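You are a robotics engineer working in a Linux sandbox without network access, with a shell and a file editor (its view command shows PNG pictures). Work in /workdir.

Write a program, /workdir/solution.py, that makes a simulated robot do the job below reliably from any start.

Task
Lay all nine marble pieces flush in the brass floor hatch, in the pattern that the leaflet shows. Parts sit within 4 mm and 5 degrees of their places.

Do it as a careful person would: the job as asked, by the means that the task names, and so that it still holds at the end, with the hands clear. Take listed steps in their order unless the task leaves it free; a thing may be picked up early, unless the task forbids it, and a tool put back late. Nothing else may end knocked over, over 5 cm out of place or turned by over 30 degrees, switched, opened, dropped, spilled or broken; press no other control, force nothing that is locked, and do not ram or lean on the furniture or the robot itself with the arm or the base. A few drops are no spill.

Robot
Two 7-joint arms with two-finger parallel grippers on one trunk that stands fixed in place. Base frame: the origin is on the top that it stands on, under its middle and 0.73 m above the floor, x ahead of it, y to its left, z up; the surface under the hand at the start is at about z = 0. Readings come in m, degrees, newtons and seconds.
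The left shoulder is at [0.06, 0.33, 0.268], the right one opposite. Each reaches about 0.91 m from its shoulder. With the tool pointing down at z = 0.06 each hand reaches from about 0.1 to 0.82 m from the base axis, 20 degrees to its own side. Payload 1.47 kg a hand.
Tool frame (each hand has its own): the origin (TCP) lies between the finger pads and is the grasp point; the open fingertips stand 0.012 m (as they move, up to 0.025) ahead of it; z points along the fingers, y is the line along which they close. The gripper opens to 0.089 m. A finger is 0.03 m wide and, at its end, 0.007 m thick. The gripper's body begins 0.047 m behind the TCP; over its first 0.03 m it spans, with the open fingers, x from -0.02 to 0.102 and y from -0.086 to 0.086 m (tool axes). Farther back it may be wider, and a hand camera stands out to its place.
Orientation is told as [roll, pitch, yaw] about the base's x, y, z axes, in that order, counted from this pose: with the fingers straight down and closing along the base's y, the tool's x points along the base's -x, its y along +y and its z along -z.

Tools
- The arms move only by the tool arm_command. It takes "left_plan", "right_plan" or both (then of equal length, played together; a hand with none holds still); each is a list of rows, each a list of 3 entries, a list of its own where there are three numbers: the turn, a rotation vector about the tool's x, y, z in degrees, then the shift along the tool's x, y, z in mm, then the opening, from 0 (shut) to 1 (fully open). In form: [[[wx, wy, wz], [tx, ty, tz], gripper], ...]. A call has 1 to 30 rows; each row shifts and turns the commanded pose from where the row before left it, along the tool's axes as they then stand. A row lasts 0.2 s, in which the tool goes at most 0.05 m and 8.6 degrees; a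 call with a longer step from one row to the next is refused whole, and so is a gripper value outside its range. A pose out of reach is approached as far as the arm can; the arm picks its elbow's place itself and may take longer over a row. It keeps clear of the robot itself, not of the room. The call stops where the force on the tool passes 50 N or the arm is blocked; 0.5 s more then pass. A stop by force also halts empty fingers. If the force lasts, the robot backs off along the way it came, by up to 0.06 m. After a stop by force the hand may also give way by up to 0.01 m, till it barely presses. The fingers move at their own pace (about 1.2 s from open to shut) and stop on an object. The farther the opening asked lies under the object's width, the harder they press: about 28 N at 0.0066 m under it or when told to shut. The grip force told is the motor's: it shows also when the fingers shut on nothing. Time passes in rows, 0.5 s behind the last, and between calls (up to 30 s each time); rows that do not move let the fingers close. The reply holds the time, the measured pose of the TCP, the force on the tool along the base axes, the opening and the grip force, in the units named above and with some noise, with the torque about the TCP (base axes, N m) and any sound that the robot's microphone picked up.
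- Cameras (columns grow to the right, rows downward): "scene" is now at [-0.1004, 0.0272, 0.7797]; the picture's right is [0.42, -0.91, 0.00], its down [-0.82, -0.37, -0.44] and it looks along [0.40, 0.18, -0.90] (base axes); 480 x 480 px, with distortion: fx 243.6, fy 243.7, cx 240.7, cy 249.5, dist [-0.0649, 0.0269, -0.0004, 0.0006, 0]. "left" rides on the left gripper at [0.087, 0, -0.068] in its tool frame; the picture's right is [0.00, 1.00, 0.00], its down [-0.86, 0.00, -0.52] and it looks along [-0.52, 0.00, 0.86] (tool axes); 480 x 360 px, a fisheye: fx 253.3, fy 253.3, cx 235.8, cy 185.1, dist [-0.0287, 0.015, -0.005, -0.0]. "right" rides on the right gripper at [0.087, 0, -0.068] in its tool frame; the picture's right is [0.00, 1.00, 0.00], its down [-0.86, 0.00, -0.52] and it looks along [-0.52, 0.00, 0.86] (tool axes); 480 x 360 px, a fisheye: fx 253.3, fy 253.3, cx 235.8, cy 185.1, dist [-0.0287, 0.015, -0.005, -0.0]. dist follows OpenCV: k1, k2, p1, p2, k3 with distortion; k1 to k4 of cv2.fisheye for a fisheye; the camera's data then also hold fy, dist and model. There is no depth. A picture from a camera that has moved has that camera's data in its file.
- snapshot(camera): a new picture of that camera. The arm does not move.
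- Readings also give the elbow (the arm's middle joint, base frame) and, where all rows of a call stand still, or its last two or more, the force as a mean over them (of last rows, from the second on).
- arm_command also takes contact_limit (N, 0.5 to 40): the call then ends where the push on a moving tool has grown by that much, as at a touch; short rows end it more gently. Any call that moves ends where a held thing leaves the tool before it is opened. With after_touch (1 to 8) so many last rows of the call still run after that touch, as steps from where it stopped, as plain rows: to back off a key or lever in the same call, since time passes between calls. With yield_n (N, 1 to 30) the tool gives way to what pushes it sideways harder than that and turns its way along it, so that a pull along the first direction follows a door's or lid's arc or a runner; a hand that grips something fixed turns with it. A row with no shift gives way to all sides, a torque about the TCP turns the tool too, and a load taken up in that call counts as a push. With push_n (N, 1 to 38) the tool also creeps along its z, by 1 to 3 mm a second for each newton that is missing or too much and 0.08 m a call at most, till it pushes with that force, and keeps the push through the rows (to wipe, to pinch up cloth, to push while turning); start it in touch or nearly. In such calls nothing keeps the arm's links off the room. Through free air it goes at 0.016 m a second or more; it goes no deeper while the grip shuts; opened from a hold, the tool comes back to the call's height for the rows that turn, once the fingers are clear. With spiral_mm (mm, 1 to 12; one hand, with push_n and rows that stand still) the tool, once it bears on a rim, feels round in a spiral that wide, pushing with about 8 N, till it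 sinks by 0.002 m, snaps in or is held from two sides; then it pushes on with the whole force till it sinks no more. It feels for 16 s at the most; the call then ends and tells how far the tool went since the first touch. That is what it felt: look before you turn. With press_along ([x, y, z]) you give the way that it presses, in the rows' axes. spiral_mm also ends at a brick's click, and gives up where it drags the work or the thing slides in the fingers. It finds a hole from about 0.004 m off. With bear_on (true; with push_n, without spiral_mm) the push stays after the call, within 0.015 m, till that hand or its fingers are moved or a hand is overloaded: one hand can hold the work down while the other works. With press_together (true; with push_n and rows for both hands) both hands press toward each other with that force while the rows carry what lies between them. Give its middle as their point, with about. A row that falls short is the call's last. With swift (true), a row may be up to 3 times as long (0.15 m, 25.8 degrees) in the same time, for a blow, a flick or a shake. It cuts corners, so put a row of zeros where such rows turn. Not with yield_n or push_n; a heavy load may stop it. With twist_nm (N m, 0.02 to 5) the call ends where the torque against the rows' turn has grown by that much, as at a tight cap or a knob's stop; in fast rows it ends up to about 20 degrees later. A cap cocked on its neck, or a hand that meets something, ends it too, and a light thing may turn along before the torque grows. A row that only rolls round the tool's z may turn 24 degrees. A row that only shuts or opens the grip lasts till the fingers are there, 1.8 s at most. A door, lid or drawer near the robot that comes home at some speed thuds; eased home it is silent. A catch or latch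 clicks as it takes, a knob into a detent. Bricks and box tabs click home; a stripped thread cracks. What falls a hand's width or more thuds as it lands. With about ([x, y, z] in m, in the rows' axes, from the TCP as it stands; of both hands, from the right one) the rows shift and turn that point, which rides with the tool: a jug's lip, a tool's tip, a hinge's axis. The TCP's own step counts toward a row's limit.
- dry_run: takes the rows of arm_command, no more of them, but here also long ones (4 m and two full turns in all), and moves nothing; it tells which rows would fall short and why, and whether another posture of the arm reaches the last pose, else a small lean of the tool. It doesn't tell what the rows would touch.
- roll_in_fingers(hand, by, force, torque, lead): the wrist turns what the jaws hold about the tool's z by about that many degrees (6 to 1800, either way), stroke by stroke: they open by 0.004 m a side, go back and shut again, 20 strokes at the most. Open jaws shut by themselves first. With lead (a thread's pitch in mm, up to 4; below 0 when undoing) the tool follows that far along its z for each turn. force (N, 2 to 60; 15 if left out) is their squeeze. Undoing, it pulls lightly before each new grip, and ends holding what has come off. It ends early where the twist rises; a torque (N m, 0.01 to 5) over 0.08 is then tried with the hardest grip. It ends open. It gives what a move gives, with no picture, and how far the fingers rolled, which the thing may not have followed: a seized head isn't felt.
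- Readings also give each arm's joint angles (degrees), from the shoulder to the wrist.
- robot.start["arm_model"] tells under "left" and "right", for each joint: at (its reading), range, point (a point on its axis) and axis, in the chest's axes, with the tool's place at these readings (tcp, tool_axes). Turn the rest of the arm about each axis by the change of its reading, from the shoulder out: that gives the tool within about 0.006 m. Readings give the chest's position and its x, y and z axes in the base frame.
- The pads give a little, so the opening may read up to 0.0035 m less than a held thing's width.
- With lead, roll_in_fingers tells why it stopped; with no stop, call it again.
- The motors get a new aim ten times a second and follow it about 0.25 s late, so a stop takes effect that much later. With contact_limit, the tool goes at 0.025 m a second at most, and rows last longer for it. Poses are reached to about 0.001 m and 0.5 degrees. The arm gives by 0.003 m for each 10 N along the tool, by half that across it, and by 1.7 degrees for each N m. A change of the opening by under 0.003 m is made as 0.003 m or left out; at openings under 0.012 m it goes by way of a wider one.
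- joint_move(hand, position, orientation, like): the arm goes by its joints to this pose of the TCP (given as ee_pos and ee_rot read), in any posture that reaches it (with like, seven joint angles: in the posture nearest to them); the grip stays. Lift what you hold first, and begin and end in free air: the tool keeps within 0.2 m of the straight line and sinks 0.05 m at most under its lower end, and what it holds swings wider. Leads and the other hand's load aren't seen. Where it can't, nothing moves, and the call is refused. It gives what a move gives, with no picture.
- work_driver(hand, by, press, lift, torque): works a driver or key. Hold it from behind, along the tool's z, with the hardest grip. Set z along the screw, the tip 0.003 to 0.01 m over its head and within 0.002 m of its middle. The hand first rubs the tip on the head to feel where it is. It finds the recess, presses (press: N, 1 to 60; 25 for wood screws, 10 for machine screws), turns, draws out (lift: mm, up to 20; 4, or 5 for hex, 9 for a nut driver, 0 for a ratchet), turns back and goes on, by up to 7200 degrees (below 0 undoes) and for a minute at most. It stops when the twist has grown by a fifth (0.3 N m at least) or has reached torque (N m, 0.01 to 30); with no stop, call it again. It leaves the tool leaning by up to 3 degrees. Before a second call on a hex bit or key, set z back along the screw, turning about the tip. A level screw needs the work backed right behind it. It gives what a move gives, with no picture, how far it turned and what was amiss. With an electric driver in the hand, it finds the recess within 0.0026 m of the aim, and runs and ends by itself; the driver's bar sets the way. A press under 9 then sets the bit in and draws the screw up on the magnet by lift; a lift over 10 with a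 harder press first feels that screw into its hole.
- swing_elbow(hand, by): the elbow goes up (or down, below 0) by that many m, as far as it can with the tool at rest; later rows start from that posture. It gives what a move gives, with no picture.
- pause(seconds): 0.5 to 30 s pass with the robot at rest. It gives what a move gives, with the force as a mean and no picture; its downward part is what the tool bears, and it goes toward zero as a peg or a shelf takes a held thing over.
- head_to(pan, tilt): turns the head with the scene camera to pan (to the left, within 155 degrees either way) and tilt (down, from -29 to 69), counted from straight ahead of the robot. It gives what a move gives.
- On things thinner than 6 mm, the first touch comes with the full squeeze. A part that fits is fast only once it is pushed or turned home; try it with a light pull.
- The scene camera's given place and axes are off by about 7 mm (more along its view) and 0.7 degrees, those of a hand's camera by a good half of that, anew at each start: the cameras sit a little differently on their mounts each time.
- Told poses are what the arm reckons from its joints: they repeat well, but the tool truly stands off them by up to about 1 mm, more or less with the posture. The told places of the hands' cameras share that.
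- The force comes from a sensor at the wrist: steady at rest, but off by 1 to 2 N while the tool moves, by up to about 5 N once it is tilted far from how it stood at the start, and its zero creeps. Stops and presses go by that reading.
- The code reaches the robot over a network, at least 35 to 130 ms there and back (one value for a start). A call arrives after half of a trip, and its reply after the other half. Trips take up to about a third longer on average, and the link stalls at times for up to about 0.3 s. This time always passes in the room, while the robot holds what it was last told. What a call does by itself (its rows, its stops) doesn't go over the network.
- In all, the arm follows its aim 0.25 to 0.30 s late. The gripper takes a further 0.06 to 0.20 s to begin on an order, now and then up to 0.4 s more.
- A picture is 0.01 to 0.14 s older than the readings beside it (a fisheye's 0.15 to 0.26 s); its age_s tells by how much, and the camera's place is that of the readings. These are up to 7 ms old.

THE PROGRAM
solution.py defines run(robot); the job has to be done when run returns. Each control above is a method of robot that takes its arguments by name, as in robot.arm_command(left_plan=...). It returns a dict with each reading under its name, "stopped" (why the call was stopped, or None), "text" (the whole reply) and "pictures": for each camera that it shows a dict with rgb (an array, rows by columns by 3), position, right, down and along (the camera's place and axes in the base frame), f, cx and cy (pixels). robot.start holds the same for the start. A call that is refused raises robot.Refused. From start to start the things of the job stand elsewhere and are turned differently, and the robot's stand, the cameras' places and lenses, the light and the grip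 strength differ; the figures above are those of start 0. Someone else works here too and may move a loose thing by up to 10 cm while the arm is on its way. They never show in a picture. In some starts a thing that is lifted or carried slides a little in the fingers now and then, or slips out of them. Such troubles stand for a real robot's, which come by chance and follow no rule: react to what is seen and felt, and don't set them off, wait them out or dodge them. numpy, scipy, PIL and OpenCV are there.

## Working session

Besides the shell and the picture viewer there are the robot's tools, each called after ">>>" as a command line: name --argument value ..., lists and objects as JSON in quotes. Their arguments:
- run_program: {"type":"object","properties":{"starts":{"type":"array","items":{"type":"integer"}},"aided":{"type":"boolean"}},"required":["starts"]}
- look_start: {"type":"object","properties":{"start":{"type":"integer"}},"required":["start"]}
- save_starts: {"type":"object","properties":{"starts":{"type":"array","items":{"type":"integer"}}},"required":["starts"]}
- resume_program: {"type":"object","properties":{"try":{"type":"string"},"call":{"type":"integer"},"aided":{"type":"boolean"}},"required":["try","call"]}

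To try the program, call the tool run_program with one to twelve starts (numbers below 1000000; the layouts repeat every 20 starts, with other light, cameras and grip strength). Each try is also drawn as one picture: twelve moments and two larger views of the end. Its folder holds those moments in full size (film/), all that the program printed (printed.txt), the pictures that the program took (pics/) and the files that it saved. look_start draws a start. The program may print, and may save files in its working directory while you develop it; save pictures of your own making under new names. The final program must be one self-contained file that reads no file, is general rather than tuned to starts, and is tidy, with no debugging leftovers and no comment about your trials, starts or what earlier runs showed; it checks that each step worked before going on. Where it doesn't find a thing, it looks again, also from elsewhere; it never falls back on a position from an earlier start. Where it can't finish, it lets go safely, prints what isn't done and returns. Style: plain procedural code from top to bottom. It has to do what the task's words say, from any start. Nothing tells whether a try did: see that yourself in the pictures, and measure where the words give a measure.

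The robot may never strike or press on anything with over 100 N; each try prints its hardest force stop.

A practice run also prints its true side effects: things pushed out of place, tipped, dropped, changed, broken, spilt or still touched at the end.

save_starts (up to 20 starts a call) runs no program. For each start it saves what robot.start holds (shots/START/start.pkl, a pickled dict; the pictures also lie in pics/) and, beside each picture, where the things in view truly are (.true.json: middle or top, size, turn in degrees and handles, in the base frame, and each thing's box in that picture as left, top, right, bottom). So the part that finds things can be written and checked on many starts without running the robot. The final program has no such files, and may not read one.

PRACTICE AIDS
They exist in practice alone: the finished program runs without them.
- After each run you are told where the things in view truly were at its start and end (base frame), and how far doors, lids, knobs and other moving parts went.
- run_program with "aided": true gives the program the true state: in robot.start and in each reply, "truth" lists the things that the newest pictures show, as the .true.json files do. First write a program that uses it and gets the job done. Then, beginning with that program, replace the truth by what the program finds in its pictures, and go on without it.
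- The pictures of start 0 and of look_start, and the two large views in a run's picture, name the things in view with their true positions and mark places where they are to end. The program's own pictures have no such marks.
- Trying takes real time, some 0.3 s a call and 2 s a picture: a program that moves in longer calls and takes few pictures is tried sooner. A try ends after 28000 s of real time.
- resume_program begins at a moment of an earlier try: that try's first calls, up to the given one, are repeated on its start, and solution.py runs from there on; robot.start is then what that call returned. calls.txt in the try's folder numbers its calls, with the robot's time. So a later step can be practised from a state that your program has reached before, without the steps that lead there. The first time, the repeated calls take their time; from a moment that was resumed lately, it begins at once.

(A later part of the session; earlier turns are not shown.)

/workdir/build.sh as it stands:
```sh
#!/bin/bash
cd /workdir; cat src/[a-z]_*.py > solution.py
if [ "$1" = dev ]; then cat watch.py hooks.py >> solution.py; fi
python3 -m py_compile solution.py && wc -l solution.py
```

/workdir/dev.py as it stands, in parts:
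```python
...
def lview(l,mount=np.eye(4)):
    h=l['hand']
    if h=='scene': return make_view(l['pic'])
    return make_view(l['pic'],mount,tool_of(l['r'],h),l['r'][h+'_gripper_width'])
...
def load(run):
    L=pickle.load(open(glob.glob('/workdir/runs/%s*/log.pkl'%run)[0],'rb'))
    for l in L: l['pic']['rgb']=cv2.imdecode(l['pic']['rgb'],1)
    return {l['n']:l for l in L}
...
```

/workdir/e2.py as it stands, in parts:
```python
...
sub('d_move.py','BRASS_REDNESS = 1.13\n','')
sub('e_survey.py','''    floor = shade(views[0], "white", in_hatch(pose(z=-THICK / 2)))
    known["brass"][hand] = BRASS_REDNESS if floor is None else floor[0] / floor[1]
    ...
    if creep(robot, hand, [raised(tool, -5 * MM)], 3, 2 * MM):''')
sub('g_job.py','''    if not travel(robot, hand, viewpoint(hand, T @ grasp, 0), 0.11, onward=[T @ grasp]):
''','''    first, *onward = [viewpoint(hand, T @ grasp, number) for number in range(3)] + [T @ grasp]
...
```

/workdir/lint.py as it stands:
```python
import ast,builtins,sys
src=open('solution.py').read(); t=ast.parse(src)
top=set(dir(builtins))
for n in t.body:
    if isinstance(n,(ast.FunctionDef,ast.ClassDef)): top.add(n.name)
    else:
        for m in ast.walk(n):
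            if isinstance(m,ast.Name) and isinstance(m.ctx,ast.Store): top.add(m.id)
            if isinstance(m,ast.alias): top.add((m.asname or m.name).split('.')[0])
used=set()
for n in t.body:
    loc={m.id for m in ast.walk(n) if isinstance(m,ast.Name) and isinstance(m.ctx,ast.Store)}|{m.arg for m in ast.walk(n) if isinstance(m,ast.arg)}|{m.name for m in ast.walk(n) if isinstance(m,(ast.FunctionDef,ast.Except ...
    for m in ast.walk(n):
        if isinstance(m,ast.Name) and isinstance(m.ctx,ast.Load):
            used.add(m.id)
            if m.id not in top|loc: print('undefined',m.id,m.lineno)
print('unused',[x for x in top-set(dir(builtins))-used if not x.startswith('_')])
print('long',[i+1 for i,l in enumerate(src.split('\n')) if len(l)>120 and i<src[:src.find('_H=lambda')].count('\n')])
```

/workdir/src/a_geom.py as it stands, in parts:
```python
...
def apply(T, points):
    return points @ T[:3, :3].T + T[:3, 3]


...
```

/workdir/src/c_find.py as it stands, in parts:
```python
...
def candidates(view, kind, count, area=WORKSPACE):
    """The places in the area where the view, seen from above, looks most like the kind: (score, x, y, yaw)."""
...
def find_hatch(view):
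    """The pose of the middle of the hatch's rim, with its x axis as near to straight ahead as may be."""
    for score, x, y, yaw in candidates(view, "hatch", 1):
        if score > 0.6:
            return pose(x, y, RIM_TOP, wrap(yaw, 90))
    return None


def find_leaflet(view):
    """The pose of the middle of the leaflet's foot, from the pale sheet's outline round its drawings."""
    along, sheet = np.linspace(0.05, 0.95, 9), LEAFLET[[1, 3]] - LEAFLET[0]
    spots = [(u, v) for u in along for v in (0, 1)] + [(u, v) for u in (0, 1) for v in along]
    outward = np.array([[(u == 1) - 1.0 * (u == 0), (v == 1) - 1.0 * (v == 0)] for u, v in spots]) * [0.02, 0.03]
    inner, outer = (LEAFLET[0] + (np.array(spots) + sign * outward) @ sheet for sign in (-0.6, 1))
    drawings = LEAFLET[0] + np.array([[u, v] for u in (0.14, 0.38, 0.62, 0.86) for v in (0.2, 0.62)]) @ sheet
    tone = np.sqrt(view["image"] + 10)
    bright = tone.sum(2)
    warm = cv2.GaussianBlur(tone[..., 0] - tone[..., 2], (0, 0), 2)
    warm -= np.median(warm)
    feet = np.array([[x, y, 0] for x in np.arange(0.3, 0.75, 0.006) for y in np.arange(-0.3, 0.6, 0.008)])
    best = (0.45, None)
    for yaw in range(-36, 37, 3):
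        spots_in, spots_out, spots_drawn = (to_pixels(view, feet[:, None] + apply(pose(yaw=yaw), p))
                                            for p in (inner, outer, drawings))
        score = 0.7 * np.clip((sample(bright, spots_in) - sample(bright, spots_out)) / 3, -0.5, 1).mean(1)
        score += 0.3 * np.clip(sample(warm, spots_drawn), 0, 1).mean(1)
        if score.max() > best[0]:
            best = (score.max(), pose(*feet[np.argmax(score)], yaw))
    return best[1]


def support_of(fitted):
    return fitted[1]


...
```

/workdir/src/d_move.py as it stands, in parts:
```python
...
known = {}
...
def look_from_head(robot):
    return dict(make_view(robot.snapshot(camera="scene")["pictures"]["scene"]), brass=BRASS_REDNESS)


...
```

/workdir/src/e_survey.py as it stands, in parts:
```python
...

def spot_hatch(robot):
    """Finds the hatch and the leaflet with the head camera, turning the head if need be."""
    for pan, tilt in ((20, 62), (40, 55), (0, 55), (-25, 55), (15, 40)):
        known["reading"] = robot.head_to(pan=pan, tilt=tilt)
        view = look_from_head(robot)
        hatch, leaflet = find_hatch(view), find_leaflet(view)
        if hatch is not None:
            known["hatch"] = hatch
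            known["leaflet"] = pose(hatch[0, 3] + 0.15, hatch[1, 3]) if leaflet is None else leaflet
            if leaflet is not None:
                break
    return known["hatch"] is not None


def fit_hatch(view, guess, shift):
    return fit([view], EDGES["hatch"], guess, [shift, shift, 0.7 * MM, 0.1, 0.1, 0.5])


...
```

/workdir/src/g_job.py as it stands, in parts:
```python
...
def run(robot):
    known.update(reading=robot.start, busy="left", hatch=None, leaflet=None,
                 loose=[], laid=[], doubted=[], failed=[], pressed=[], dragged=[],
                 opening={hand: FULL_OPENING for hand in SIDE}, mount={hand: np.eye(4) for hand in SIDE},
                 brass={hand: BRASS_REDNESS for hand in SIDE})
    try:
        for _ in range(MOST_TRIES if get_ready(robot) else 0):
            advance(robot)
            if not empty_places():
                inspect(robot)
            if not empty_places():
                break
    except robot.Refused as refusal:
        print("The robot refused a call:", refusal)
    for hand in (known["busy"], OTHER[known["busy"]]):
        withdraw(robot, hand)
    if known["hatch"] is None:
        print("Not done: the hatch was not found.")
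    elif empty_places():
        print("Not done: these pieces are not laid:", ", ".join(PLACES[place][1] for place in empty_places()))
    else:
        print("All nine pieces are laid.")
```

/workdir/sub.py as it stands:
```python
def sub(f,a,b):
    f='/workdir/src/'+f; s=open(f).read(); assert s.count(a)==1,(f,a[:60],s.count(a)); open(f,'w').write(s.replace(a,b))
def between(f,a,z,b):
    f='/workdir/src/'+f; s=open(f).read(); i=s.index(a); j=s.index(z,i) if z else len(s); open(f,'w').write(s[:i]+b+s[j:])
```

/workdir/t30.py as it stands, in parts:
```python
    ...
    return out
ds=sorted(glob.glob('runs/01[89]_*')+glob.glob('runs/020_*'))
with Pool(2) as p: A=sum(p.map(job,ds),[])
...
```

View /workdir/runs/020_start52/film.png

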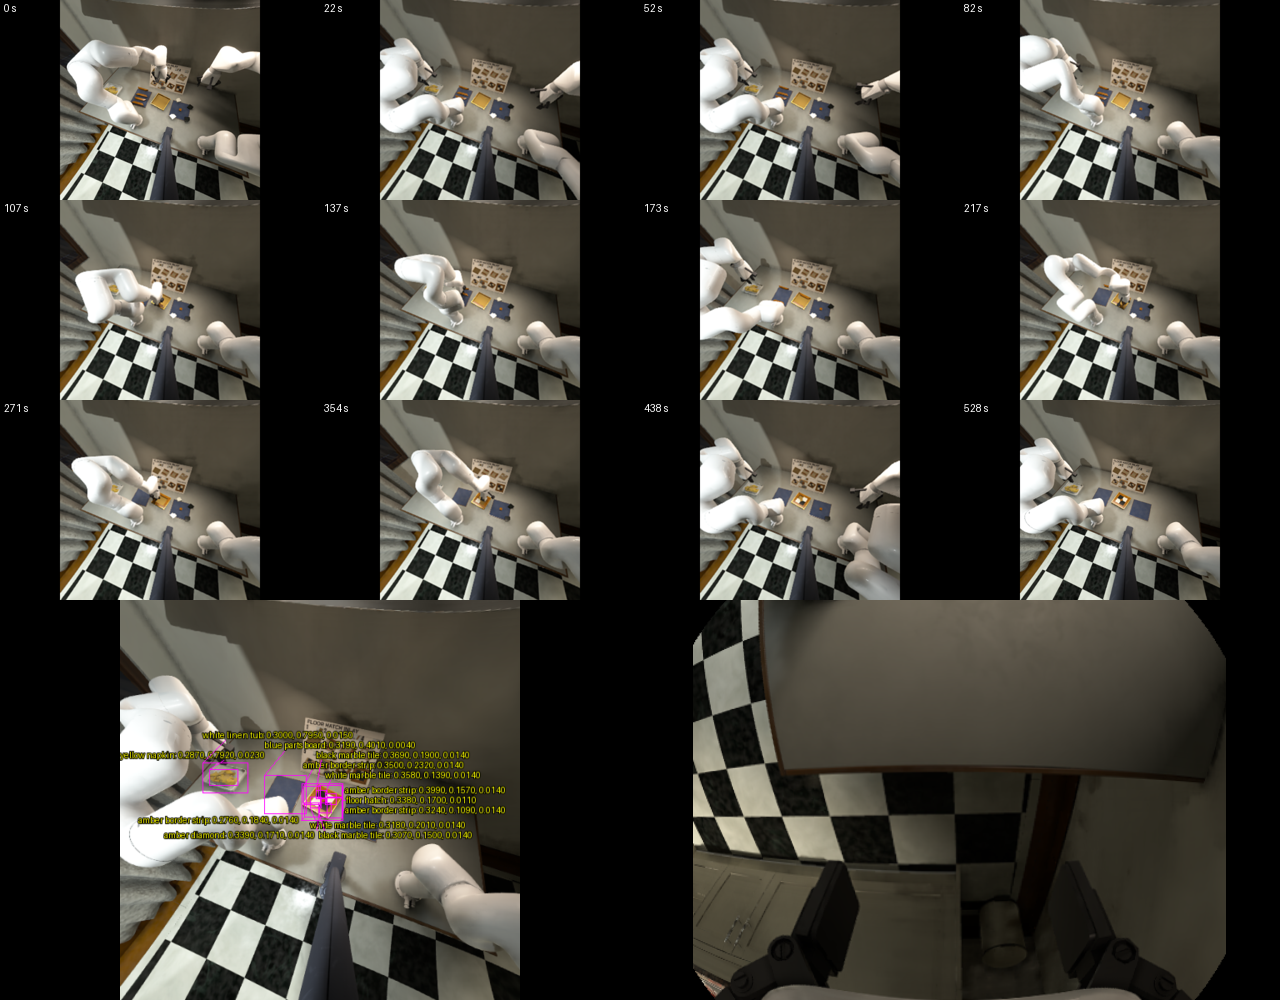

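```bash
cd /workdir && cat > t31.py <<'EOF'
from dev import *
import inspect,sys
from multiprocessing import Pool
src=open('src/c_find.py').read(); s=src[src.index('def find_leaflet'):src.index('def support_of')].replace('return best[1]','return best').replace('best = (0.45, None)','best = (0.0, None)')
exec(s)
def job(d):
    run=d.split('/')[-1]
    try: L=load(run)
    except Exception: return []
    sc=[l for l in L.values() if l['tag']=='spot_hatch']
    out=[]
    tr=[t for l in L.values() for t in (l['truth'] or []) if t['name']=='leaflet']
    for l in sc[:1]:
        v=lview(l); s,T=find_leaflet(v); h=candidates(v,'hatch',1)
        c=apply(T,np.array([0.0965,0,0]))[:2]
        out.append((run,len(sc),s,h[0][0] if h else 0,(c-np.array(tr[0]['centre'][:2]))*1000 if tr else None))
    return out
ds=sorted(glob.glob('runs/01[4-9]_*')+glob.glob('runs/020_*'))
with Pool(2) as p: A=sum(p.map(job,ds),[])
A.sort(key=lambda r:r[2])
for r in A[:8]: print(r[0],r[1],'leaf %.2f hatch %.2f'%r[2:4],np.round(r[4]))
print(len(A),'min hatch',min(r[3] for r in A),'max err',np.abs(np.array([r[4] for r in A if r[4] is not None])).max(0))
EOF
time python3 t31.py
```

```text
020_start45 1 leaf 0.76 hatch 0.88 [ 6. 12.]
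020_start61 1 leaf 0.76 hatch 0.94 [20.  7.]
019_start53 1 leaf 0.77 hatch 0.93 [23.  1.]
015_start3 1 leaf 0.77 hatch 0.81 [14.  6.]
020_start46 1 leaf 0.78 hatch 0.84 [21.  9.]
020_start44 1 leaf 0.79 hatch 0.87 [ 9. 18.]
014_start16 1 leaf 0.81 hatch 0.90 [34. -7.]
015_start19 1 leaf 0.84 hatch 0.91 [21. 19.]
43 min hatch 0.7319948077201843 max err [33.5 19. ]
real	0m25.823s
user	0m46.689s
sys	0m2.015s
```

>>> look_start --start 52

```text
time_s: 0.0
left_ee_pos: [0.4199, 0.1945, 0.2417]
left_ee_rot: [0.2, 0.1, -0.1]
left_wrist_force: [0.1, -0.1, 0.0]
left_wrist_torque: [0.01, 0.01, 0.0]
left_gripper_width: 0.0888
left_grip_force: 0.2
left_joint angles: [37.8, -17.4, -15.5, 131.7, -5.2, 65.3, -154.9]
left_elbow: [0.038, 0.365, 0.5629]
right_ee_pos: [0.4311, -0.1702, 0.2895]
right_ee_rot: [0.0, -0.1, -0.1]
right_wrist_force: [-0.2, 0.0, 0.0]
right_wrist_torque: [0.01, -0.03, 0.0]
right_gripper_width: 0.0888
right_grip_force: 0.1
right_joint angles: [85.4, -25.8, -51.9, 121.0, -20.8, 76.4, -138.4]
right_elbow: [0.0929, -0.432, 0.5461]
chest position: [-0.0001, 0.0, 0.2681]
chest axes: [[1.0, 0.0, 0.0], [0.0, 1.0, 0.0], [0.0, 0.0, 1.0]]
head pan, tilt: [19.2, 61.3]
pictures: runs/021_start52/pics/000_scene.png, runs/021_start52/pics/000_right.png, runs/021_start52/pics/000_left.png
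```

```bash
cd /workdir && ls shots shots/* | head -40; python3 - <<'EOF'
import json,glob
for f in sorted(glob.glob('/workdir/shots/12/pics/*scene*.true.json')+glob.glob('/workdir/shots/12/*scene*.true.json'))[:1]:
    print(f); print(open(f).read()[:2500])
EOF
```

```text
shots:
0
1
10
11
12
13
14
15
16
17
18
19
2
3
4
5
6
7
8
9

shots/0:
pics
start.pkl

shots/1:
pics
start.pkl

shots/10:
pics
start.pkl

shots/11:
pics
start.pkl

shots/12:
pics
/workdir/shots/12/pics/000_scene.true.json
{"time_s": 0.0, "things": [{"name": "floor hatch", "centre": [0.338, 0.17, 0.011], "size": [0.162, 0.162, 0.022], "yaw": 168.0, "tilt": 0, "foot_top_z": [0.0, 0.022], "box": [197, 218, 250, 266]}, {"name": "amber border strip", "centre": [0.235, 0.398, 0.016], "size": [0.149, 0.024, 0.016], "yaw": -88.0, "tilt": 0, "foot_top_z": [0.008, 0.024], "box": [143, 248, 179, 259]}, {"name": "white marble tile", "centre": [0.211, 0.001, 0.016], "size": [0.049, 0.049, 0.016], "yaw": 146.0, "tilt": 0, "foot_top_z": [0.008, 0.024], "box": [251, 271, 270, 287]}, {"name": "amber border strip", "centre": [0.291, 0.4, 0.016], "size": [0.149, 0.024, 0.016], "yaw": 92.0, "tilt": 0, "foot_top_z": [0.008, 0.024], "box": [151, 235, 185, 246]}, {"name": "black marble tile", "centre": [0.369, -0.15, 0.016], "size": [0.049, 0.049, 0.016], "yaw": -26.0, "tilt": 0, "foot_top_z": [0.008, 0.024], "box": [296, 239, 313, 254]}, {"name": "amber border strip", "centre": [0.347, 0.402, 0.016], "size": [0.149, 0.024, 0.016], "yaw": -88.0, "tilt": 0, "foot_top_z": [0.008, 0.024], "box": [153, 224, 187, 235]}, {"name": "white marble tile", "centre": [0.414, -0.009, 0.014], "size": [0.049, 0.049, 0.016], "yaw": -143.0, "tilt": 11, "foot_top_z": [0.0, 0.029], "box": [265, 226, 280, 239]}, {"name": "amber border strip", "centre":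 [0.431, 0.436, 0.015], "size": [0.149, 0.024, 0.016], "yaw": 85.0, "tilt": 22, "foot_top_z": [-0.001, 0.031], "box": [157, 206, 187, 218]}, {"name": "black marble tile", "centre": [0.223, -0.142, 0.016], "size": [0.049, 0.049, 0.016], "yaw": 14.0, "tilt": 0, "foot_top_z": [0.008, 0.024], "box": [292, 274, 307, 288]}, {"name": "amber diamond", "centre": [0.305, -0.055, 0.016], "size": [0.026, 0.026, 0.016], "yaw": -90.0, "tilt": 0, "foot_top_z": [0.008, 0.024], "box": [274, 253, 283, 262]}, {"name": "leaflet", "centre": [0.602, 0.169, 0.133], "size": [0.42, 0.193, 0.265], "yaw": -89.0, "tilt": 0, "foot_top_z": [0.0, 0.265], "box": [186, 134, 297, 217]}, {"name": "blue parts board", "centre": [0.319, 0.401, 0.004], "size": [0.19, 0.22, 0.008], "yaw": -88.0, "tilt": 0, "foot_top_z": [0.0, 0.008], "box": [141, 212, 198, 263]}, {"name": "blue parts board", "centre": [0.305, -0.055, 0.004], "size": [0.2, 0.2, 0.008], "yaw": -90.0, "tilt": 0, "foot_top_z": [0.0, 0.008], "box": [248, 233, 305, 287]}]}
```

```bash
cd /workdir && ls runs/021_start52 runs/021_start52/pics; python3 - <<'EOF'
from PIL import Image
a=Image.open('runs/021_start52/pics/000_scene.png'); b=Image.open('runs/021_start52/pics/000_left.png'); print(a.size,b.size)
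W=Image.new('RGB',(1800,800))
s=a.size[0]/480
W.paste(a.crop((int(160*s),int(120*s),int(320*s),int(290*s))).resize((753,800),Image.BICUBIC),(0,0)); W.paste(b.resize((1040,780),Image.BICUBIC),(760,0)); W.save('v/a.png')
EOF
```

```text
runs/021_start52:
pics

runs/021_start52/pics:
000_left.json
000_left.png
000_right.json
000_right.png
000_scene.json
000_scene.png
(480, 480) (480, 360)
```

View /workdir/v/a.png

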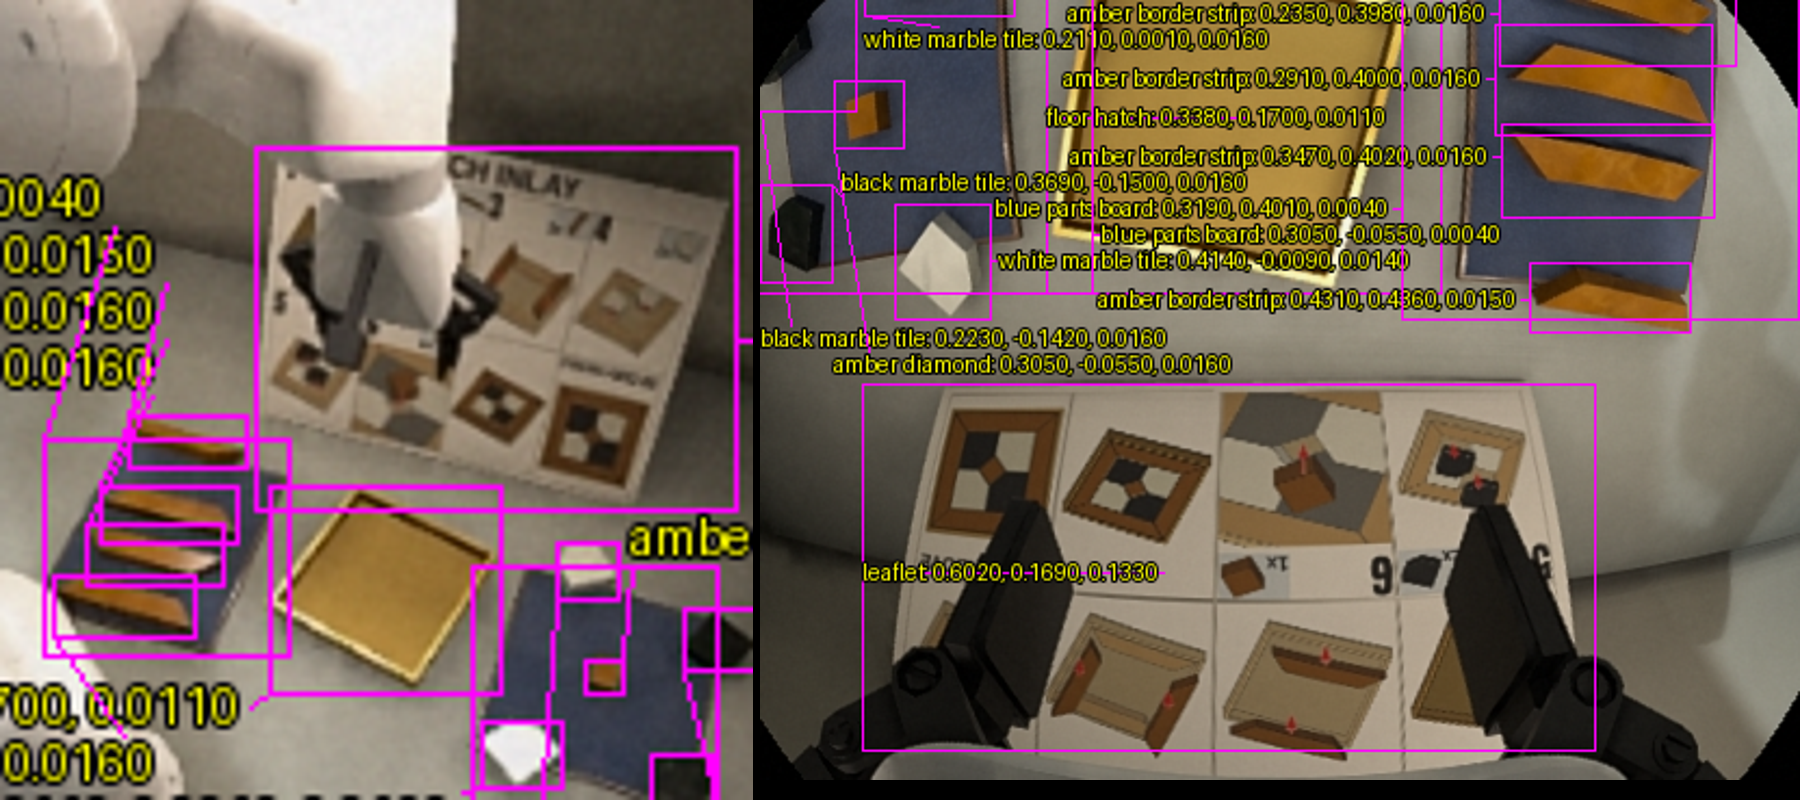

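```bash
cd /workdir && cat > /tmp/edit3.py <<'EOF'
from sub import *
between('e_survey.py','def spot_hatch(robot):','def fit_hatch','''def spot_hatch(robot):
    """Looks for the hatch and the leaflet with the head turned one way after another. Tells whether it found both."""
    hatch = leaflet = None
    for pan, tilt in ((20, 62), (40, 55), (0, 55), (-25, 55), (15, 40), (25, 69), (5, 69)):
        known["reading"] = robot.head_to(pan=pan, tilt=tilt)
        view = look_from_head(robot)
        hatch = find_hatch(view) if hatch is None else hatch
        leaflet = find_leaflet(view) if leaflet is None else leaflet
        if hatch is not None and leaflet is not None:
            known.update(hatch=hatch, leaflet=leaflet)
            return True
    return False


''')
sub('g_job.py','Not done: the hatch was not found.','Not done: the hatch or the leaflet was not found, and no piece is laid.')
EOF
PYTHONPATH=. python3 /tmp/edit3.py && ./build.sh && python3 lint.py && ./build.sh dev && rm -rf src_bak21 && cp -r src src_bak21; grep -c "left the tool" runs/01[4-9]_*/printed.txt runs/020_*/printed.txt | awk -F: '{s+=$2; n++; if($2>0)m++} END{print s" slips in "m" of "n}'
```

```text
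1468 solution.py
unused ['run']
long []
1542 solution.py
28 slips in 17 of 44
```

>>> run_program --starts '[60,63,64,65,66,67,68,69,70,73,76,77]' --aided true

```text
start 60: the program ran to its end; ended at 553 s after 385 calls; force stops 0; side effects: none; picture: runs/022_start60/film.png
truly, at the start (base frame, m): floor hatch middle [0.324, 0.23, 0.011], turned -178.0 degrees; amber border strip middle [0.185, 0.489, 0.016], turned -101.0 degrees; white marble tile middle [0.172, 0.068, 0.016], turned -86.0 degrees; amber border strip middle [0.24, 0.479, 0.016], turned 79.0 degrees; black marble tile middle [0.343, -0.112, 0.015], turned 175.0 degrees; amber border strip middle [0.295, 0.469, 0.016], turned -101.0 degrees; white marble tile middle [0.357, 0.019, 0.016], turned -15.0 degrees; amber border strip middle [0.367, 0.461, 0.016], turned -88.0 degrees; black marble tile middle [0.148, -0.054, 0.014], turned 2.0 degrees; amber diamond middle [0.243, -0.012, 0.016], turned 94.0 degrees; yellow napkin middle [0.237, 0.842, 0.023], its own corners [[0.224, 0.852, 0.007], [0.273, 0.777, 0.005], [0.242, 0.806, 0.046], [0.25, 0.894, 0.005]], 15% lying open; white linen tub middle [0.25, 0.845, 0.015], turned -90.0 degrees; blue parts board middle [0.255, -0.005, 0.004], turned -90.0 degrees; blue parts board middle [0.268, 0.474, 0.004], turned -101.0 degrees; leaflet middle [0.553, 0.169, 0.133], turned -92.0 degrees
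truly, at the end (base frame, m): floor hatch middle [0.324, 0.23, 0.011], turned -178.0 degrees; amber border strip middle [0.327, 0.167, 0.014], turned 2.0 degrees; white marble tile middle [0.297, 0.255, 0.014], turned 93.0 degrees; amber border strip middle [0.261, 0.227, 0.014], turned -88.0 degrees; black marble tile middle [0.299, 0.203, 0.014], turned -178.0 degrees; amber border strip middle [0.387, 0.233, 0.014], turned 92.0 degrees; white marble tile middle [0.351, 0.205, 0.014], turned -87.0 degrees; amber border strip middle [0.321, 0.293, 0.014], turned -178.0 degrees; black marble tile middle [0.347, 0.257, 0.014], turned 3.0 degrees; amber diamond middle [0.324, 0.23, 0.014], turned -133.0 degrees; blue parts board middle [0.268, 0.474, 0.004], turned -101.0 degrees; yellow napkin middle [0.237, 0.842, 0.023], its own corners [[0.224, 0.852, 0.007], [0.273, 0.777, 0.005], [0.242, 0.806, 0.046], [0.25, 0.894, 0.005]], 15% lying open; white linen tub middle [0.25, 0.845, 0.015], turned -90.0 degrees

start 63: the program ran to its end; ended at 542 s after 358 calls; force stops 0; side effects: none; picture: runs/022_start63/film.png
truly, at the start (base frame, m): floor hatch middle [0.339, 0.179, 0.011], turned -86.0 degrees; amber border strip middle [0.224, 0.418, 0.016], turned -76.0 degrees; white marble tile middle [0.283, 0.041, 0.016], turned -142.0 degrees; amber border strip middle [0.287, 0.38, 0.016], turned 90.0 degrees; black marble tile middle [0.346, -0.155, 0.016], turned 17.0 degrees; amber border strip middle [0.343, 0.38, 0.016], turned -90.0 degrees; white marble tile middle [0.414, -0.005, 0.014], turned 93.0 degrees; amber border strip middle [0.399, 0.38, 0.016], turned -90.0 degrees; black marble tile middle [0.134, -0.136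, 0.008], turned 49.0 degrees; amber diamond middle [0.305, -0.055, 0.016], turned -90.0 degrees; leaflet middle [0.579, 0.173, 0.133], turned -85.0 degrees; blue parts board middle [0.305, -0.055, 0.004], turned -90.0 degrees; blue parts board middle [0.315, 0.38, 0.004], turned -90.0 degrees
truly, at the end (base frame, m): floor hatch middle [0.339, 0.179, 0.011], turned -86.0 degrees; amber border strip middle [0.334, 0.242, 0.014], turned -176.0 degrees; white marble tile middle [0.311, 0.203, 0.014], turned 94.0 degrees; amber border strip middle [0.276, 0.174, 0.014], turned -86.0 degrees; black marble tile middle [0.315, 0.151, 0.014], turned -176.0 degrees; amber border strip middle [0.402, 0.183, 0.014], turned 94.0 degrees; white marble tile middle [0.367, 0.155, 0.014], turned -86.0 degrees; amber border strip middle [0.344, 0.116, 0.014], turned 4.0 degrees; black marble tile middle [0.362, 0.206, 0.014], turned 5.0 degrees; amber diamond middle [0.339, 0.178, 0.014], turned 49.0 degrees; yellow napkin middle [0.287, 0.792, 0.023], its own corners [[0.274, 0.802, 0.007], [0.323, 0.727, 0.005], [0.292, 0.756, 0.046], [0.3, 0.844, 0.005]], 15% lying open; blue parts board middle [0.315, 0.38, 0.004], turned -90.0 degrees; white linen tub middle [0.3, 0.795, 0.015], turned -90.0 degrees

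start 64: the program ran to its end; ended at 570 s after 410 calls; force stops 0; side effects: none; picture: runs/022_start64/film.png
truly, at the start (base frame, m): floor hatch middle [0.3, 0.215, 0.011], turned -90.0 degrees; amber border strip middle [0.22, 0.458, 0.016], turned -96.0 degrees; white marble tile middle [0.238, 0.022, 0.016], turned 26.0 degrees; amber border strip middle [0.276, 0.452, 0.016], turned 84.0 degrees; black marble tile middle [0.348, -0.095, 0.016], turned -179.0 degrees; amber border strip middle [0.404, 0.519, 0.016], turned 20.0 degrees; white marble tile middle [0.377, -0.008, 0.016], turned -36.0 degrees; amber border strip middle [0.428, 0.378, 0.008], turned 76.0 degrees; black marble tile middle [0.222, -0.116, 0.013], turned 150.0 degrees; amber diamond middle [0.311, -0.008, 0.016], turned -96.0 degrees; leaflet middle [0.603, 0.173, 0.133], turned -93.0 degrees; blue parts board middle [0.311, -0.008, 0.004], turned -96.0 degrees; blue parts board middle [0.303, 0.449, 0.004], turned -96.0 degrees
truly, at the end (base frame, m): floor hatch middle [0.3, 0.215, 0.011], turned -90.0 degrees; amber border strip middle [0.363, 0.214, 0.014], turned 90.0 degrees; white marble tile middle [0.274, 0.241, 0.014], turned 90.0 degrees; amber border strip middle [0.237, 0.215, 0.014], turned -90.0 degrees; black marble tile middle [0.274, 0.189, 0.014], turned 180.0 degrees; amber border strip middle [0.3, 0.152, 0.014], turned 0.0 degrees; white marble tile middle [0.326, 0.189, 0.014], turned -90.0 degrees; amber border strip middle [0.3, 0.278, 0.014], turned 180.0 degrees; black marble tile middle [0.325, 0.239, 0.014], turned 0.0 degrees; amber diamond middle [0.3, 0.215, 0.014], turned 44.0 degrees; blue parts board middle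 [0.304, 0.449, 0.004], turned -96.0 degrees; yellow napkin middle [0.287, 0.842, 0.023], its own corners [[0.274, 0.852, 0.007], [0.323, 0.777, 0.005], [0.292, 0.806, 0.046], [0.3, 0.894, 0.005]], 15% lying open; white linen tub middle [0.3, 0.845, 0.015], turned -90.0 degrees

start 65: the program ran to its end; ended at 581 s after 395 calls; force stops 0; side effects: none; picture: runs/022_start65/film.png
truly, at the start (base frame, m): floor hatch middle [0.31, 0.108, 0.011], turned -96.0 degrees; amber border strip middle [0.243, 0.346, 0.016], turned -77.0 degrees; white marble tile middle [0.225, -0.054, 0.016], turned -36.0 degrees; amber border strip middle [0.296, 0.38, 0.016], turned -75.0 degrees; black marble tile middle [0.393, -0.195, 0.016], turned 41.0 degrees; amber border strip middle [0.352, 0.372, 0.016], turned -77.0 degrees; white marble tile middle [0.338, -0.031, 0.016], turned -62.0 degrees; amber border strip middle [0.432, 0.414, 0.015], turned -91.0 degrees; black marble tile middle [0.193, -0.191, 0.014], turned 123.0 degrees; amber diamond middle [0.305, -0.105, 0.016], turned -90.0 degrees; leaflet middle [0.588, 0.083, 0.133], turned -95.0 degrees; blue parts board middle [0.305, -0.105, 0.004], turned -90.0 degrees; blue parts board middle [0.325, 0.366, 0.004], turned -77.0 degrees
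truly, at the end (base frame, m): floor hatch middle [0.31, 0.108, 0.011], turned -96.0 degrees; amber border strip middle [0.304, 0.045, 0.014], turned -6.0 degrees; white marble tile middle [0.333, 0.079, 0.014], turned -96.0 degrees; amber border strip middle [0.247, 0.114, 0.014], turned -95.0 degrees; black marble tile middle [0.282, 0.084, 0.014], turned 174.0 degrees; amber border strip middle [0.373, 0.102, 0.014], turned 84.0 degrees; white marble tile middle [0.287, 0.136, 0.014], turned 85.0 degrees; amber border strip middle [0.317, 0.17, 0.014], turned 174.0 degrees; black marble tile middle [0.339, 0.131, 0.014], turned -6.0 degrees; amber diamond middle [0.311, 0.109, 0.014], turned 130.0 degrees; yellow napkin middle [0.287, 0.742, 0.023], its own corners [[0.274, 0.752, 0.007], [0.323, 0.677, 0.005], [0.292, 0.706, 0.046], [0.3, 0.794, 0.005]], 15% lying open; white linen tub middle [0.3, 0.745, 0.015], turned -90.0 degrees; blue parts board middle [0.325, 0.366, 0.004], turned -77.0 degrees

start 66: the program ran to its end; ended at 572 s after 382 calls; force stops 0; side effects: none; picture: runs/022_start66/film.png
truly, at the start (base frame, m): floor hatch middle [0.358, 0.168, 0.011], turned -90.0 degrees; amber border strip middle [0.23, 0.423, 0.016], turned -92.0 degrees; white marble tile middle [0.24, 0.016, 0.016], turned 5.0 degrees; amber border strip middle [0.285, 0.421, 0.016], turned 88.0 degrees; black marble tile middle [0.415, -0.1, 0.015], turned 71.0 degrees; amber border strip middle [0.341, 0.418, 0.016], turned -92.0 degrees; white marble tile middle [0.376, -0.011, 0.016], turned 14.0 degrees; amber border strip middle [0.411, 0.38, 0.016], turned -118.0 degrees; black marble tile middle [0.221, -0.155, 0.015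], turned 128.0 degrees; amber diamond middle [0.305, -0.038, 0.016], turned -85.0 degrees; leaflet middle [0.597, 0.128, 0.133], turned -89.0 degrees; blue parts board middle [0.305, -0.038, 0.004], turned -85.0 degrees; blue parts board middle [0.313, 0.42, 0.004], turned -92.0 degrees
truly, at the end (base frame, m): floor hatch middle [0.358, 0.168, 0.011], turned -90.0 degrees; amber border strip middle [0.421, 0.168, 0.014], turned 90.0 degrees; white marble tile middle [0.332, 0.193, 0.014], turned 90.0 degrees; amber border strip middle [0.294, 0.167, 0.014], turned -90.0 degrees; black marble tile middle [0.332, 0.141, 0.014], turned -180.0 degrees; amber border strip middle [0.357, 0.231, 0.014], turned -180.0 degrees; white marble tile middle [0.384, 0.142, 0.014], turned -90.0 degrees; amber border strip middle [0.358, 0.105, 0.014], turned 0.0 degrees; black marble tile middle [0.383, 0.194, 0.014], turned 1.0 degrees; amber diamond middle [0.358, 0.168, 0.014], turned 135.0 degrees; blue parts board middle [0.313, 0.42, 0.004], turned -92.0 degrees; yellow napkin middle [0.287, 0.792, 0.023], its own corners [[0.274, 0.802, 0.007], [0.323, 0.727, 0.005], [0.292, 0.756, 0.046], [0.3, 0.844, 0.005]], 15% lying open; white linen tub middle [0.3, 0.795, 0.015], turned -90.0 degrees

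start 67: the program ran to its end; ended at 538 s after 359 calls; force stops 0; side effects: none; picture: runs/022_start67/film.png
truly, at the start (base frame, m): floor hatch middle [0.3, 0.165, 0.011], turned -90.0 degrees; amber border strip middle [0.23, 0.366, 0.016], turned -90.0 degrees; white marble tile middle [0.27, 0.031, 0.016], turned 177.0 degrees; amber border strip middle [0.286, 0.367, 0.016], turned 90.0 degrees; black marble tile middle [0.393, -0.11, 0.016], turned 141.0 degrees; amber border strip middle [0.335, 0.468, 0.015], turned 88.0 degrees; white marble tile middle [0.367, 0.027, 0.016], turned 134.0 degrees; amber border strip middle [0.398, 0.367, 0.016], turned -90.0 degrees; black marble tile middle [0.189, -0.114, 0.013], turned -178.0 degrees; amber diamond middle [0.306, -0.053, 0.016], turned -91.0 degrees; leaflet middle [0.569, 0.115, 0.133], turned -86.0 degrees; blue parts board middle [0.314, 0.367, 0.004], turned -90.0 degrees; blue parts board middle [0.306, -0.053, 0.004], turned -91.0 degrees
truly, at the end (base frame, m): floor hatch middle [0.3, 0.165, 0.011], turned -90.0 degrees; amber border strip middle [0.3, 0.102, 0.014], turned 0.0 degrees; white marble tile middle [0.274, 0.191, 0.014], turned 90.0 degrees; amber border strip middle [0.237, 0.164, 0.014], turned -90.0 degrees; black marble tile middle [0.274, 0.139, 0.014], turned 180.0 degrees; amber border strip middle [0.363, 0.164, 0.014], turned 90.0 degrees; white marble tile middle [0.326, 0.139, 0.014], turned -90.0 degrees; amber border strip middle [0.3, 0.228, 0.014], turned 180.0 degrees; black marble tile middle [0.326, 0.19, 0.014], turned 0.0 degrees; amber diamond middle [0.3, 0.165, 0.014], turned 135.0 degrees; yellow napkin middle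 [0.287, 0.792, 0.023], its own corners [[0.274, 0.802, 0.007], [0.323, 0.727, 0.005], [0.292, 0.756, 0.046], [0.3, 0.844, 0.005]], 15% lying open; white linen tub middle [0.3, 0.795, 0.015], turned -90.0 degrees; blue parts board middle [0.314, 0.367, 0.004], turned -90.0 degrees

start 68: the program ran to its end; ended at 555 s after 385 calls; force stops 0; side effects: none; picture: runs/022_start68/film.png
truly, at the start (base frame, m): floor hatch middle [0.269, 0.119, 0.011], turned 176.0 degrees; amber border strip middle [0.181, 0.33, 0.016], turned -90.0 degrees; white marble tile middle [0.209, -0.023, 0.016], turned 125.0 degrees; amber border strip middle [0.237, 0.33, 0.016], turned 90.0 degrees; black marble tile middle [0.348, -0.146, 0.016], turned -142.0 degrees; amber border strip middle [0.293, 0.33, 0.016], turned -90.0 degrees; white marble tile middle [0.361, -0.019, 0.015], turned -113.0 degrees; amber border strip middle [0.349, 0.33, 0.016], turned -90.0 degrees; black marble tile middle [0.166, -0.152, 0.016], turned -63.0 degrees; amber diamond middle [0.255, -0.105, 0.016], turned -90.0 degrees; leaflet middle [0.522, 0.165, 0.133], turned -90.0 degrees; blue parts board middle [0.255, -0.105, 0.004], turned -90.0 degrees; blue parts board middle [0.265, 0.33, 0.004], turned -90.0 degrees
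truly, at the end (base frame, m): floor hatch middle [0.269, 0.119, 0.011], turned 176.0 degrees; amber border strip middle [0.265, 0.056, 0.014], turned -4.0 degrees; white marble tile middle [0.245, 0.147, 0.014], turned 86.0 degrees; amber border strip middle [0.274, 0.182, 0.014], turned 176.0 degrees; black marble tile middle [0.241, 0.095, 0.014], turned 176.0 degrees; amber border strip middle [0.206, 0.123, 0.014], turned -94.0 degrees; white marble tile middle [0.294, 0.092, 0.014], turned -94.0 degrees; amber border strip middle [0.332, 0.115, 0.014], turned 86.0 degrees; black marble tile middle [0.297, 0.143, 0.014], turned -4.0 degrees; amber diamond middle [0.27, 0.119, 0.014], turned 131.0 degrees; yellow napkin middle [0.237, 0.742, 0.023], its own corners [[0.224, 0.752, 0.007], [0.273, 0.677, 0.005], [0.242, 0.706, 0.046], [0.25, 0.794, 0.005]], 15% lying open; white linen tub middle [0.25, 0.745, 0.015], turned -90.0 degrees; blue parts board middle [0.265, 0.33, 0.004], turned -90.0 degrees

start 69: the program ran to its end; ended at 593 s after 428 calls; force stops 0; side effects: none; picture: runs/022_start69/film.png
truly, at the start (base frame, m): floor hatch middle [0.316, 0.126, 0.011], turned -86.0 degrees; amber border strip middle [0.214, 0.336, 0.016], turned 93.0 degrees; white marble tile middle [0.211, -0.054, 0.016], turned -19.0 degrees; amber border strip middle [0.287, 0.33, 0.016], turned 90.0 degrees; black marble tile middle [0.384, -0.149, 0.016], turned 29.0 degrees; amber border strip middle [0.343, 0.33, 0.016], turned -90.0 degrees; white marble tile middle [0.357, -0.025, 0.016], turned 17.0 degrees; amber border strip middle [0.399, 0.33, 0.016], turned -90.0 degrees; black marble tile middle [0.157, -0.168, 0.008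], turned 170.0 degrees; amber diamond middle [0.289, -0.047, 0.016], turned -73.0 degrees; leaflet middle [0.552, 0.052, 0.133], turned -91.0 degrees; blue parts board middle [0.305, -0.105, 0.004], turned -90.0 degrees; blue parts board middle [0.315, 0.33, 0.004], turned -90.0 degrees
truly, at the end (base frame, m): floor hatch middle [0.316, 0.126, 0.011], turned -86.0 degrees; amber border strip middle [0.322, 0.064, 0.014], turned 4.0 degrees; white marble tile middle [0.288, 0.15, 0.014], turned 94.0 degrees; amber border strip middle [0.254, 0.121, 0.014], turned -86.0 degrees; black marble tile middle [0.34, 0.153, 0.014], turned 5.0 degrees; amber border strip middle [0.379, 0.131, 0.014], turned 94.0 degrees; white marble tile middle [0.344, 0.102, 0.014], turned -86.0 degrees; amber border strip middle [0.312, 0.189, 0.014], turned -176.0 degrees; black marble tile middle [0.292, 0.098, 0.014], turned -176.0 degrees; amber diamond middle [0.317, 0.125, 0.014], turned 50.0 degrees; yellow napkin middle [0.287, 0.742, 0.023], its own corners [[0.274, 0.752, 0.007], [0.323, 0.677, 0.005], [0.292, 0.706, 0.046], [0.3, 0.794, 0.005]], 15% lying open; white linen tub middle [0.3, 0.745, 0.015], turned -90.0 degrees; blue parts board middle [0.315, 0.33, 0.004], turned -90.0 degrees

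start 70: the program ran to its end; ended at 543 s after 363 calls; force stops 0; side effects: none; picture: runs/022_start70/film.png
truly, at the start (base frame, m): floor hatch middle [0.359, 0.173, 0.011], turned 90.0 degrees; amber border strip middle [0.222, 0.428, 0.016], turned 69.0 degrees; white marble tile middle [0.291, 0.028, 0.016], turned -150.0 degrees; amber border strip middle [0.281, 0.393, 0.016], turned 87.0 degrees; black marble tile middle [0.405, -0.114, 0.016], turned 105.0 degrees; amber border strip middle [0.361, 0.386, 0.016], turned -97.0 degrees; white marble tile middle [0.394, 0.002, 0.016], turned 71.0 degrees; amber border strip middle [0.417, 0.473, 0.016], turned 88.0 degrees; black marble tile middle [0.108, -0.171, 0.008], turned 126.0 degrees; amber diamond middle [0.305, -0.055, 0.016], turned -90.0 degrees; leaflet middle [0.578, 0.232, 0.133], turned -86.0 degrees; blue parts board middle [0.305, -0.055, 0.004], turned -90.0 degrees; blue parts board middle [0.309, 0.391, 0.004], turned -93.0 degrees
truly, at the end (base frame, m): floor hatch middle [0.359, 0.173, 0.011], turned 90.0 degrees; amber border strip middle [0.36, 0.11, 0.014], turned 0.0 degrees; white marble tile middle [0.333, 0.2, 0.014], turned 90.0 degrees; amber border strip middle [0.296, 0.172, 0.014], turned -90.0 degrees; black marble tile middle [0.334, 0.147, 0.014], turned -180.0 degrees; amber border strip middle [0.422, 0.173, 0.014], turned 90.0 degrees; white marble tile middle [0.386, 0.147, 0.014], turned -90.0 degrees; amber border strip middle [0.359, 0.237, 0.014], turned -180.0 degrees; black marble tile middle [0.385, 0.198, 0.014], turned 0.0 degrees; amber diamond middle [0.361, 0.173, 0.014], turned 45.0 degrees; yellow napkin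 middle [0.287, 0.792, 0.023], its own corners [[0.274, 0.802, 0.007], [0.323, 0.727, 0.005], [0.292, 0.756, 0.046], [0.3, 0.844, 0.005]], 15% lying open; blue parts board middle [0.309, 0.391, 0.004], turned -93.0 degrees; white linen tub middle [0.3, 0.795, 0.015], turned -90.0 degrees

start 73: the program ran to its end; ended at 558 s after 377 calls; force stops 0; side effects: none; picture: runs/022_start73/film.png
truly, at the start (base frame, m): floor hatch middle [0.331, 0.058, 0.011], turned -92.0 degrees; amber border strip middle [0.213, 0.26, 0.016], turned 54.0 degrees; white marble tile middle [0.227, -0.117, 0.016], turned -56.0 degrees; amber border strip middle [0.295, 0.292, 0.016], turned 85.0 degrees; black marble tile middle [0.365, -0.266, 0.016], turned 30.0 degrees; amber border strip middle [0.351, 0.287, 0.016], turned -95.0 degrees; white marble tile middle [0.401, -0.099, 0.016], turned -25.0 degrees; amber border strip middle [0.428, 0.333, 0.016], turned -104.0 degrees; black marble tile middle [0.217, -0.304, 0.008], turned -51.0 degrees; amber diamond middle [0.312, -0.163, 0.016], turned -98.0 degrees; leaflet middle [0.596, 0.067, 0.133], turned -91.0 degrees; blue parts board middle [0.312, -0.163, 0.004], turned -98.0 degrees; blue parts board middle [0.323, 0.289, 0.004], turned -95.0 degrees
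truly, at the end (base frame, m): floor hatch middle [0.331, 0.058, 0.011], turned -92.0 degrees; amber border strip middle [0.329, -0.005, 0.014], turned -2.0 degrees; white marble tile middle [0.356, 0.032, 0.014], turned -92.0 degrees; amber border strip middle [0.268, 0.06, 0.014], turned -92.0 degrees; black marble tile middle [0.304, 0.034, 0.014], turned 178.0 degrees; amber border strip middle [0.394, 0.056, 0.014], turned 88.0 degrees; white marble tile middle [0.306, 0.085, 0.014], turned 88.0 degrees; amber border strip middle [0.333, 0.121, 0.014], turned 178.0 degrees; black marble tile middle [0.358, 0.083, 0.014], turned -3.0 degrees; amber diamond middle [0.331, 0.059, 0.014], turned 133.0 degrees; yellow napkin middle [0.287, 0.692, 0.023], its own corners [[0.274, 0.702, 0.007], [0.323, 0.627, 0.005], [0.292, 0.656, 0.046], [0.3, 0.744, 0.005]], 15% lying open; white linen tub middle [0.3, 0.695, 0.015], turned -90.0 degrees; blue parts board middle [0.323, 0.289, 0.004], turned -95.0 degrees

start 76: the program ran to its end; ended at 939 s after 687 calls; force stops 0; side effects: none; picture: runs/022_start76/film.png
truly, at the start (base frame, m): floor hatch middle [0.347, 0.068, 0.011], turned 173.0 degrees; amber border strip middle [0.231, 0.28, 0.016], turned -90.0 degrees; white marble tile middle [0.247, -0.106, 0.016], turned 6.0 degrees; amber border strip middle [0.287, 0.28, 0.016], turned 90.0 degrees; black marble tile middle [0.324, -0.224, 0.016], turned 48.0 degrees; amber border strip middle [0.343, 0.28, 0.016], turned -90.0 degrees; white marble tile middle [0.373, -0.118, 0.016], turned 56.0 degrees; amber border strip middle [0.399, 0.28, 0.016], turned -90.0 degrees; black marble tile middle [0.232, -0.254, 0.016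], turned -8.0 degrees; amber diamond middle [0.313, -0.159, 0.016], turned -84.0 degrees; leaflet middle [0.585, 0.011, 0.133], turned -90.0 degrees; blue parts board middle [0.313, -0.159, 0.004], turned -84.0 degrees; blue parts board middle [0.315, 0.28, 0.004], turned -90.0 degrees
truly, at the end (base frame, m): floor hatch middle [0.347, 0.068, 0.011], turned 173.0 degrees; amber border strip middle [0.355, 0.13, 0.014], turned 173.0 degrees; white marble tile middle [0.325, 0.097, 0.014], turned 83.0 degrees; amber border strip middle [0.285, 0.075, 0.014], turned -97.0 degrees; black marble tile middle [0.318, 0.045, 0.014], turned 173.0 degrees; amber border strip middle [0.41, 0.059, 0.014], turned 83.0 degrees; white marble tile middle [0.37, 0.039, 0.014], turned -97.0 degrees; amber border strip middle [0.339, 0.005, 0.014], turned -7.0 degrees; black marble tile middle [0.374, 0.09, 0.014], turned -7.0 degrees; amber diamond middle [0.348, 0.068, 0.014], turned -142.0 degrees; yellow napkin middle [0.287, 0.692, 0.023], its own corners [[0.274, 0.702, 0.007], [0.323, 0.627, 0.005], [0.292, 0.656, 0.046], [0.3, 0.744, 0.005]], 15% lying open; white linen tub middle [0.3, 0.695, 0.015], turned -90.0 degrees; blue parts board middle [0.315, 0.28, 0.004], turned -90.0 degrees

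start 77: the program ran to its end; ended at 559 s after 389 calls; force stops 0; side effects: none; picture: runs/022_start77/film.png
truly, at the start (base frame, m): floor hatch middle [0.324, 0.156, 0.011], turned -92.0 degrees; amber border strip middle [0.231, 0.411, 0.016], turned -98.0 degrees; white marble tile middle [0.244, -0.014, 0.016], turned 40.0 degrees; amber border strip middle [0.282, 0.358, 0.016], turned 77.0 degrees; black marble tile middle [0.403, -0.106, 0.016], turned -124.0 degrees; amber border strip middle [0.342, 0.396, 0.016], turned -98.0 degrees; white marble tile middle [0.414, 0.001, 0.015], turned -94.0 degrees; amber border strip middle [0.416, 0.367, 0.016], turned 88.0 degrees; black marble tile middle [0.25, -0.214, 0.008], turned -131.0 degrees; amber diamond middle [0.309, -0.048, 0.016], turned -90.0 degrees; leaflet middle [0.566, 0.129, 0.133], turned -86.0 degrees; blue parts board middle [0.309, -0.048, 0.004], turned -90.0 degrees; blue parts board middle [0.315, 0.4, 0.004], turned -98.0 degrees
truly, at the end (base frame, m): floor hatch middle [0.324, 0.156, 0.011], turned -92.0 degrees; amber border strip middle [0.321, 0.093, 0.014], turned -2.0 degrees; white marble tile middle [0.299, 0.182, 0.014], turned 88.0 degrees; amber border strip middle [0.261, 0.157, 0.014], turned -92.0 degrees; black marble tile middle [0.297, 0.13, 0.014], turned 178.0 degrees; amber border strip middle [0.387, 0.154, 0.014], turned 88.0 degrees; white marble tile middle [0.349, 0.129, 0.014], turned -92.0 degrees; amber border strip middle [0.325, 0.219, 0.014], turned 178.0 degrees; black marble tile middle [0.35, 0.18, 0.014], turned -2.0 degrees; amber diamond middle [0.325, 0.156, 0.014], turned 43.0 degrees; yellow napkin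 middle [0.287, 0.792, 0.023], its own corners [[0.274, 0.802, 0.007], [0.323, 0.727, 0.005], [0.292, 0.756, 0.046], [0.3, 0.844, 0.005]], 15% lying open; blue parts board middle [0.315, 0.4, 0.004], turned -98.0 degrees; white linen tub middle [0.3, 0.795, 0.015], turned -90.0 degrees
```

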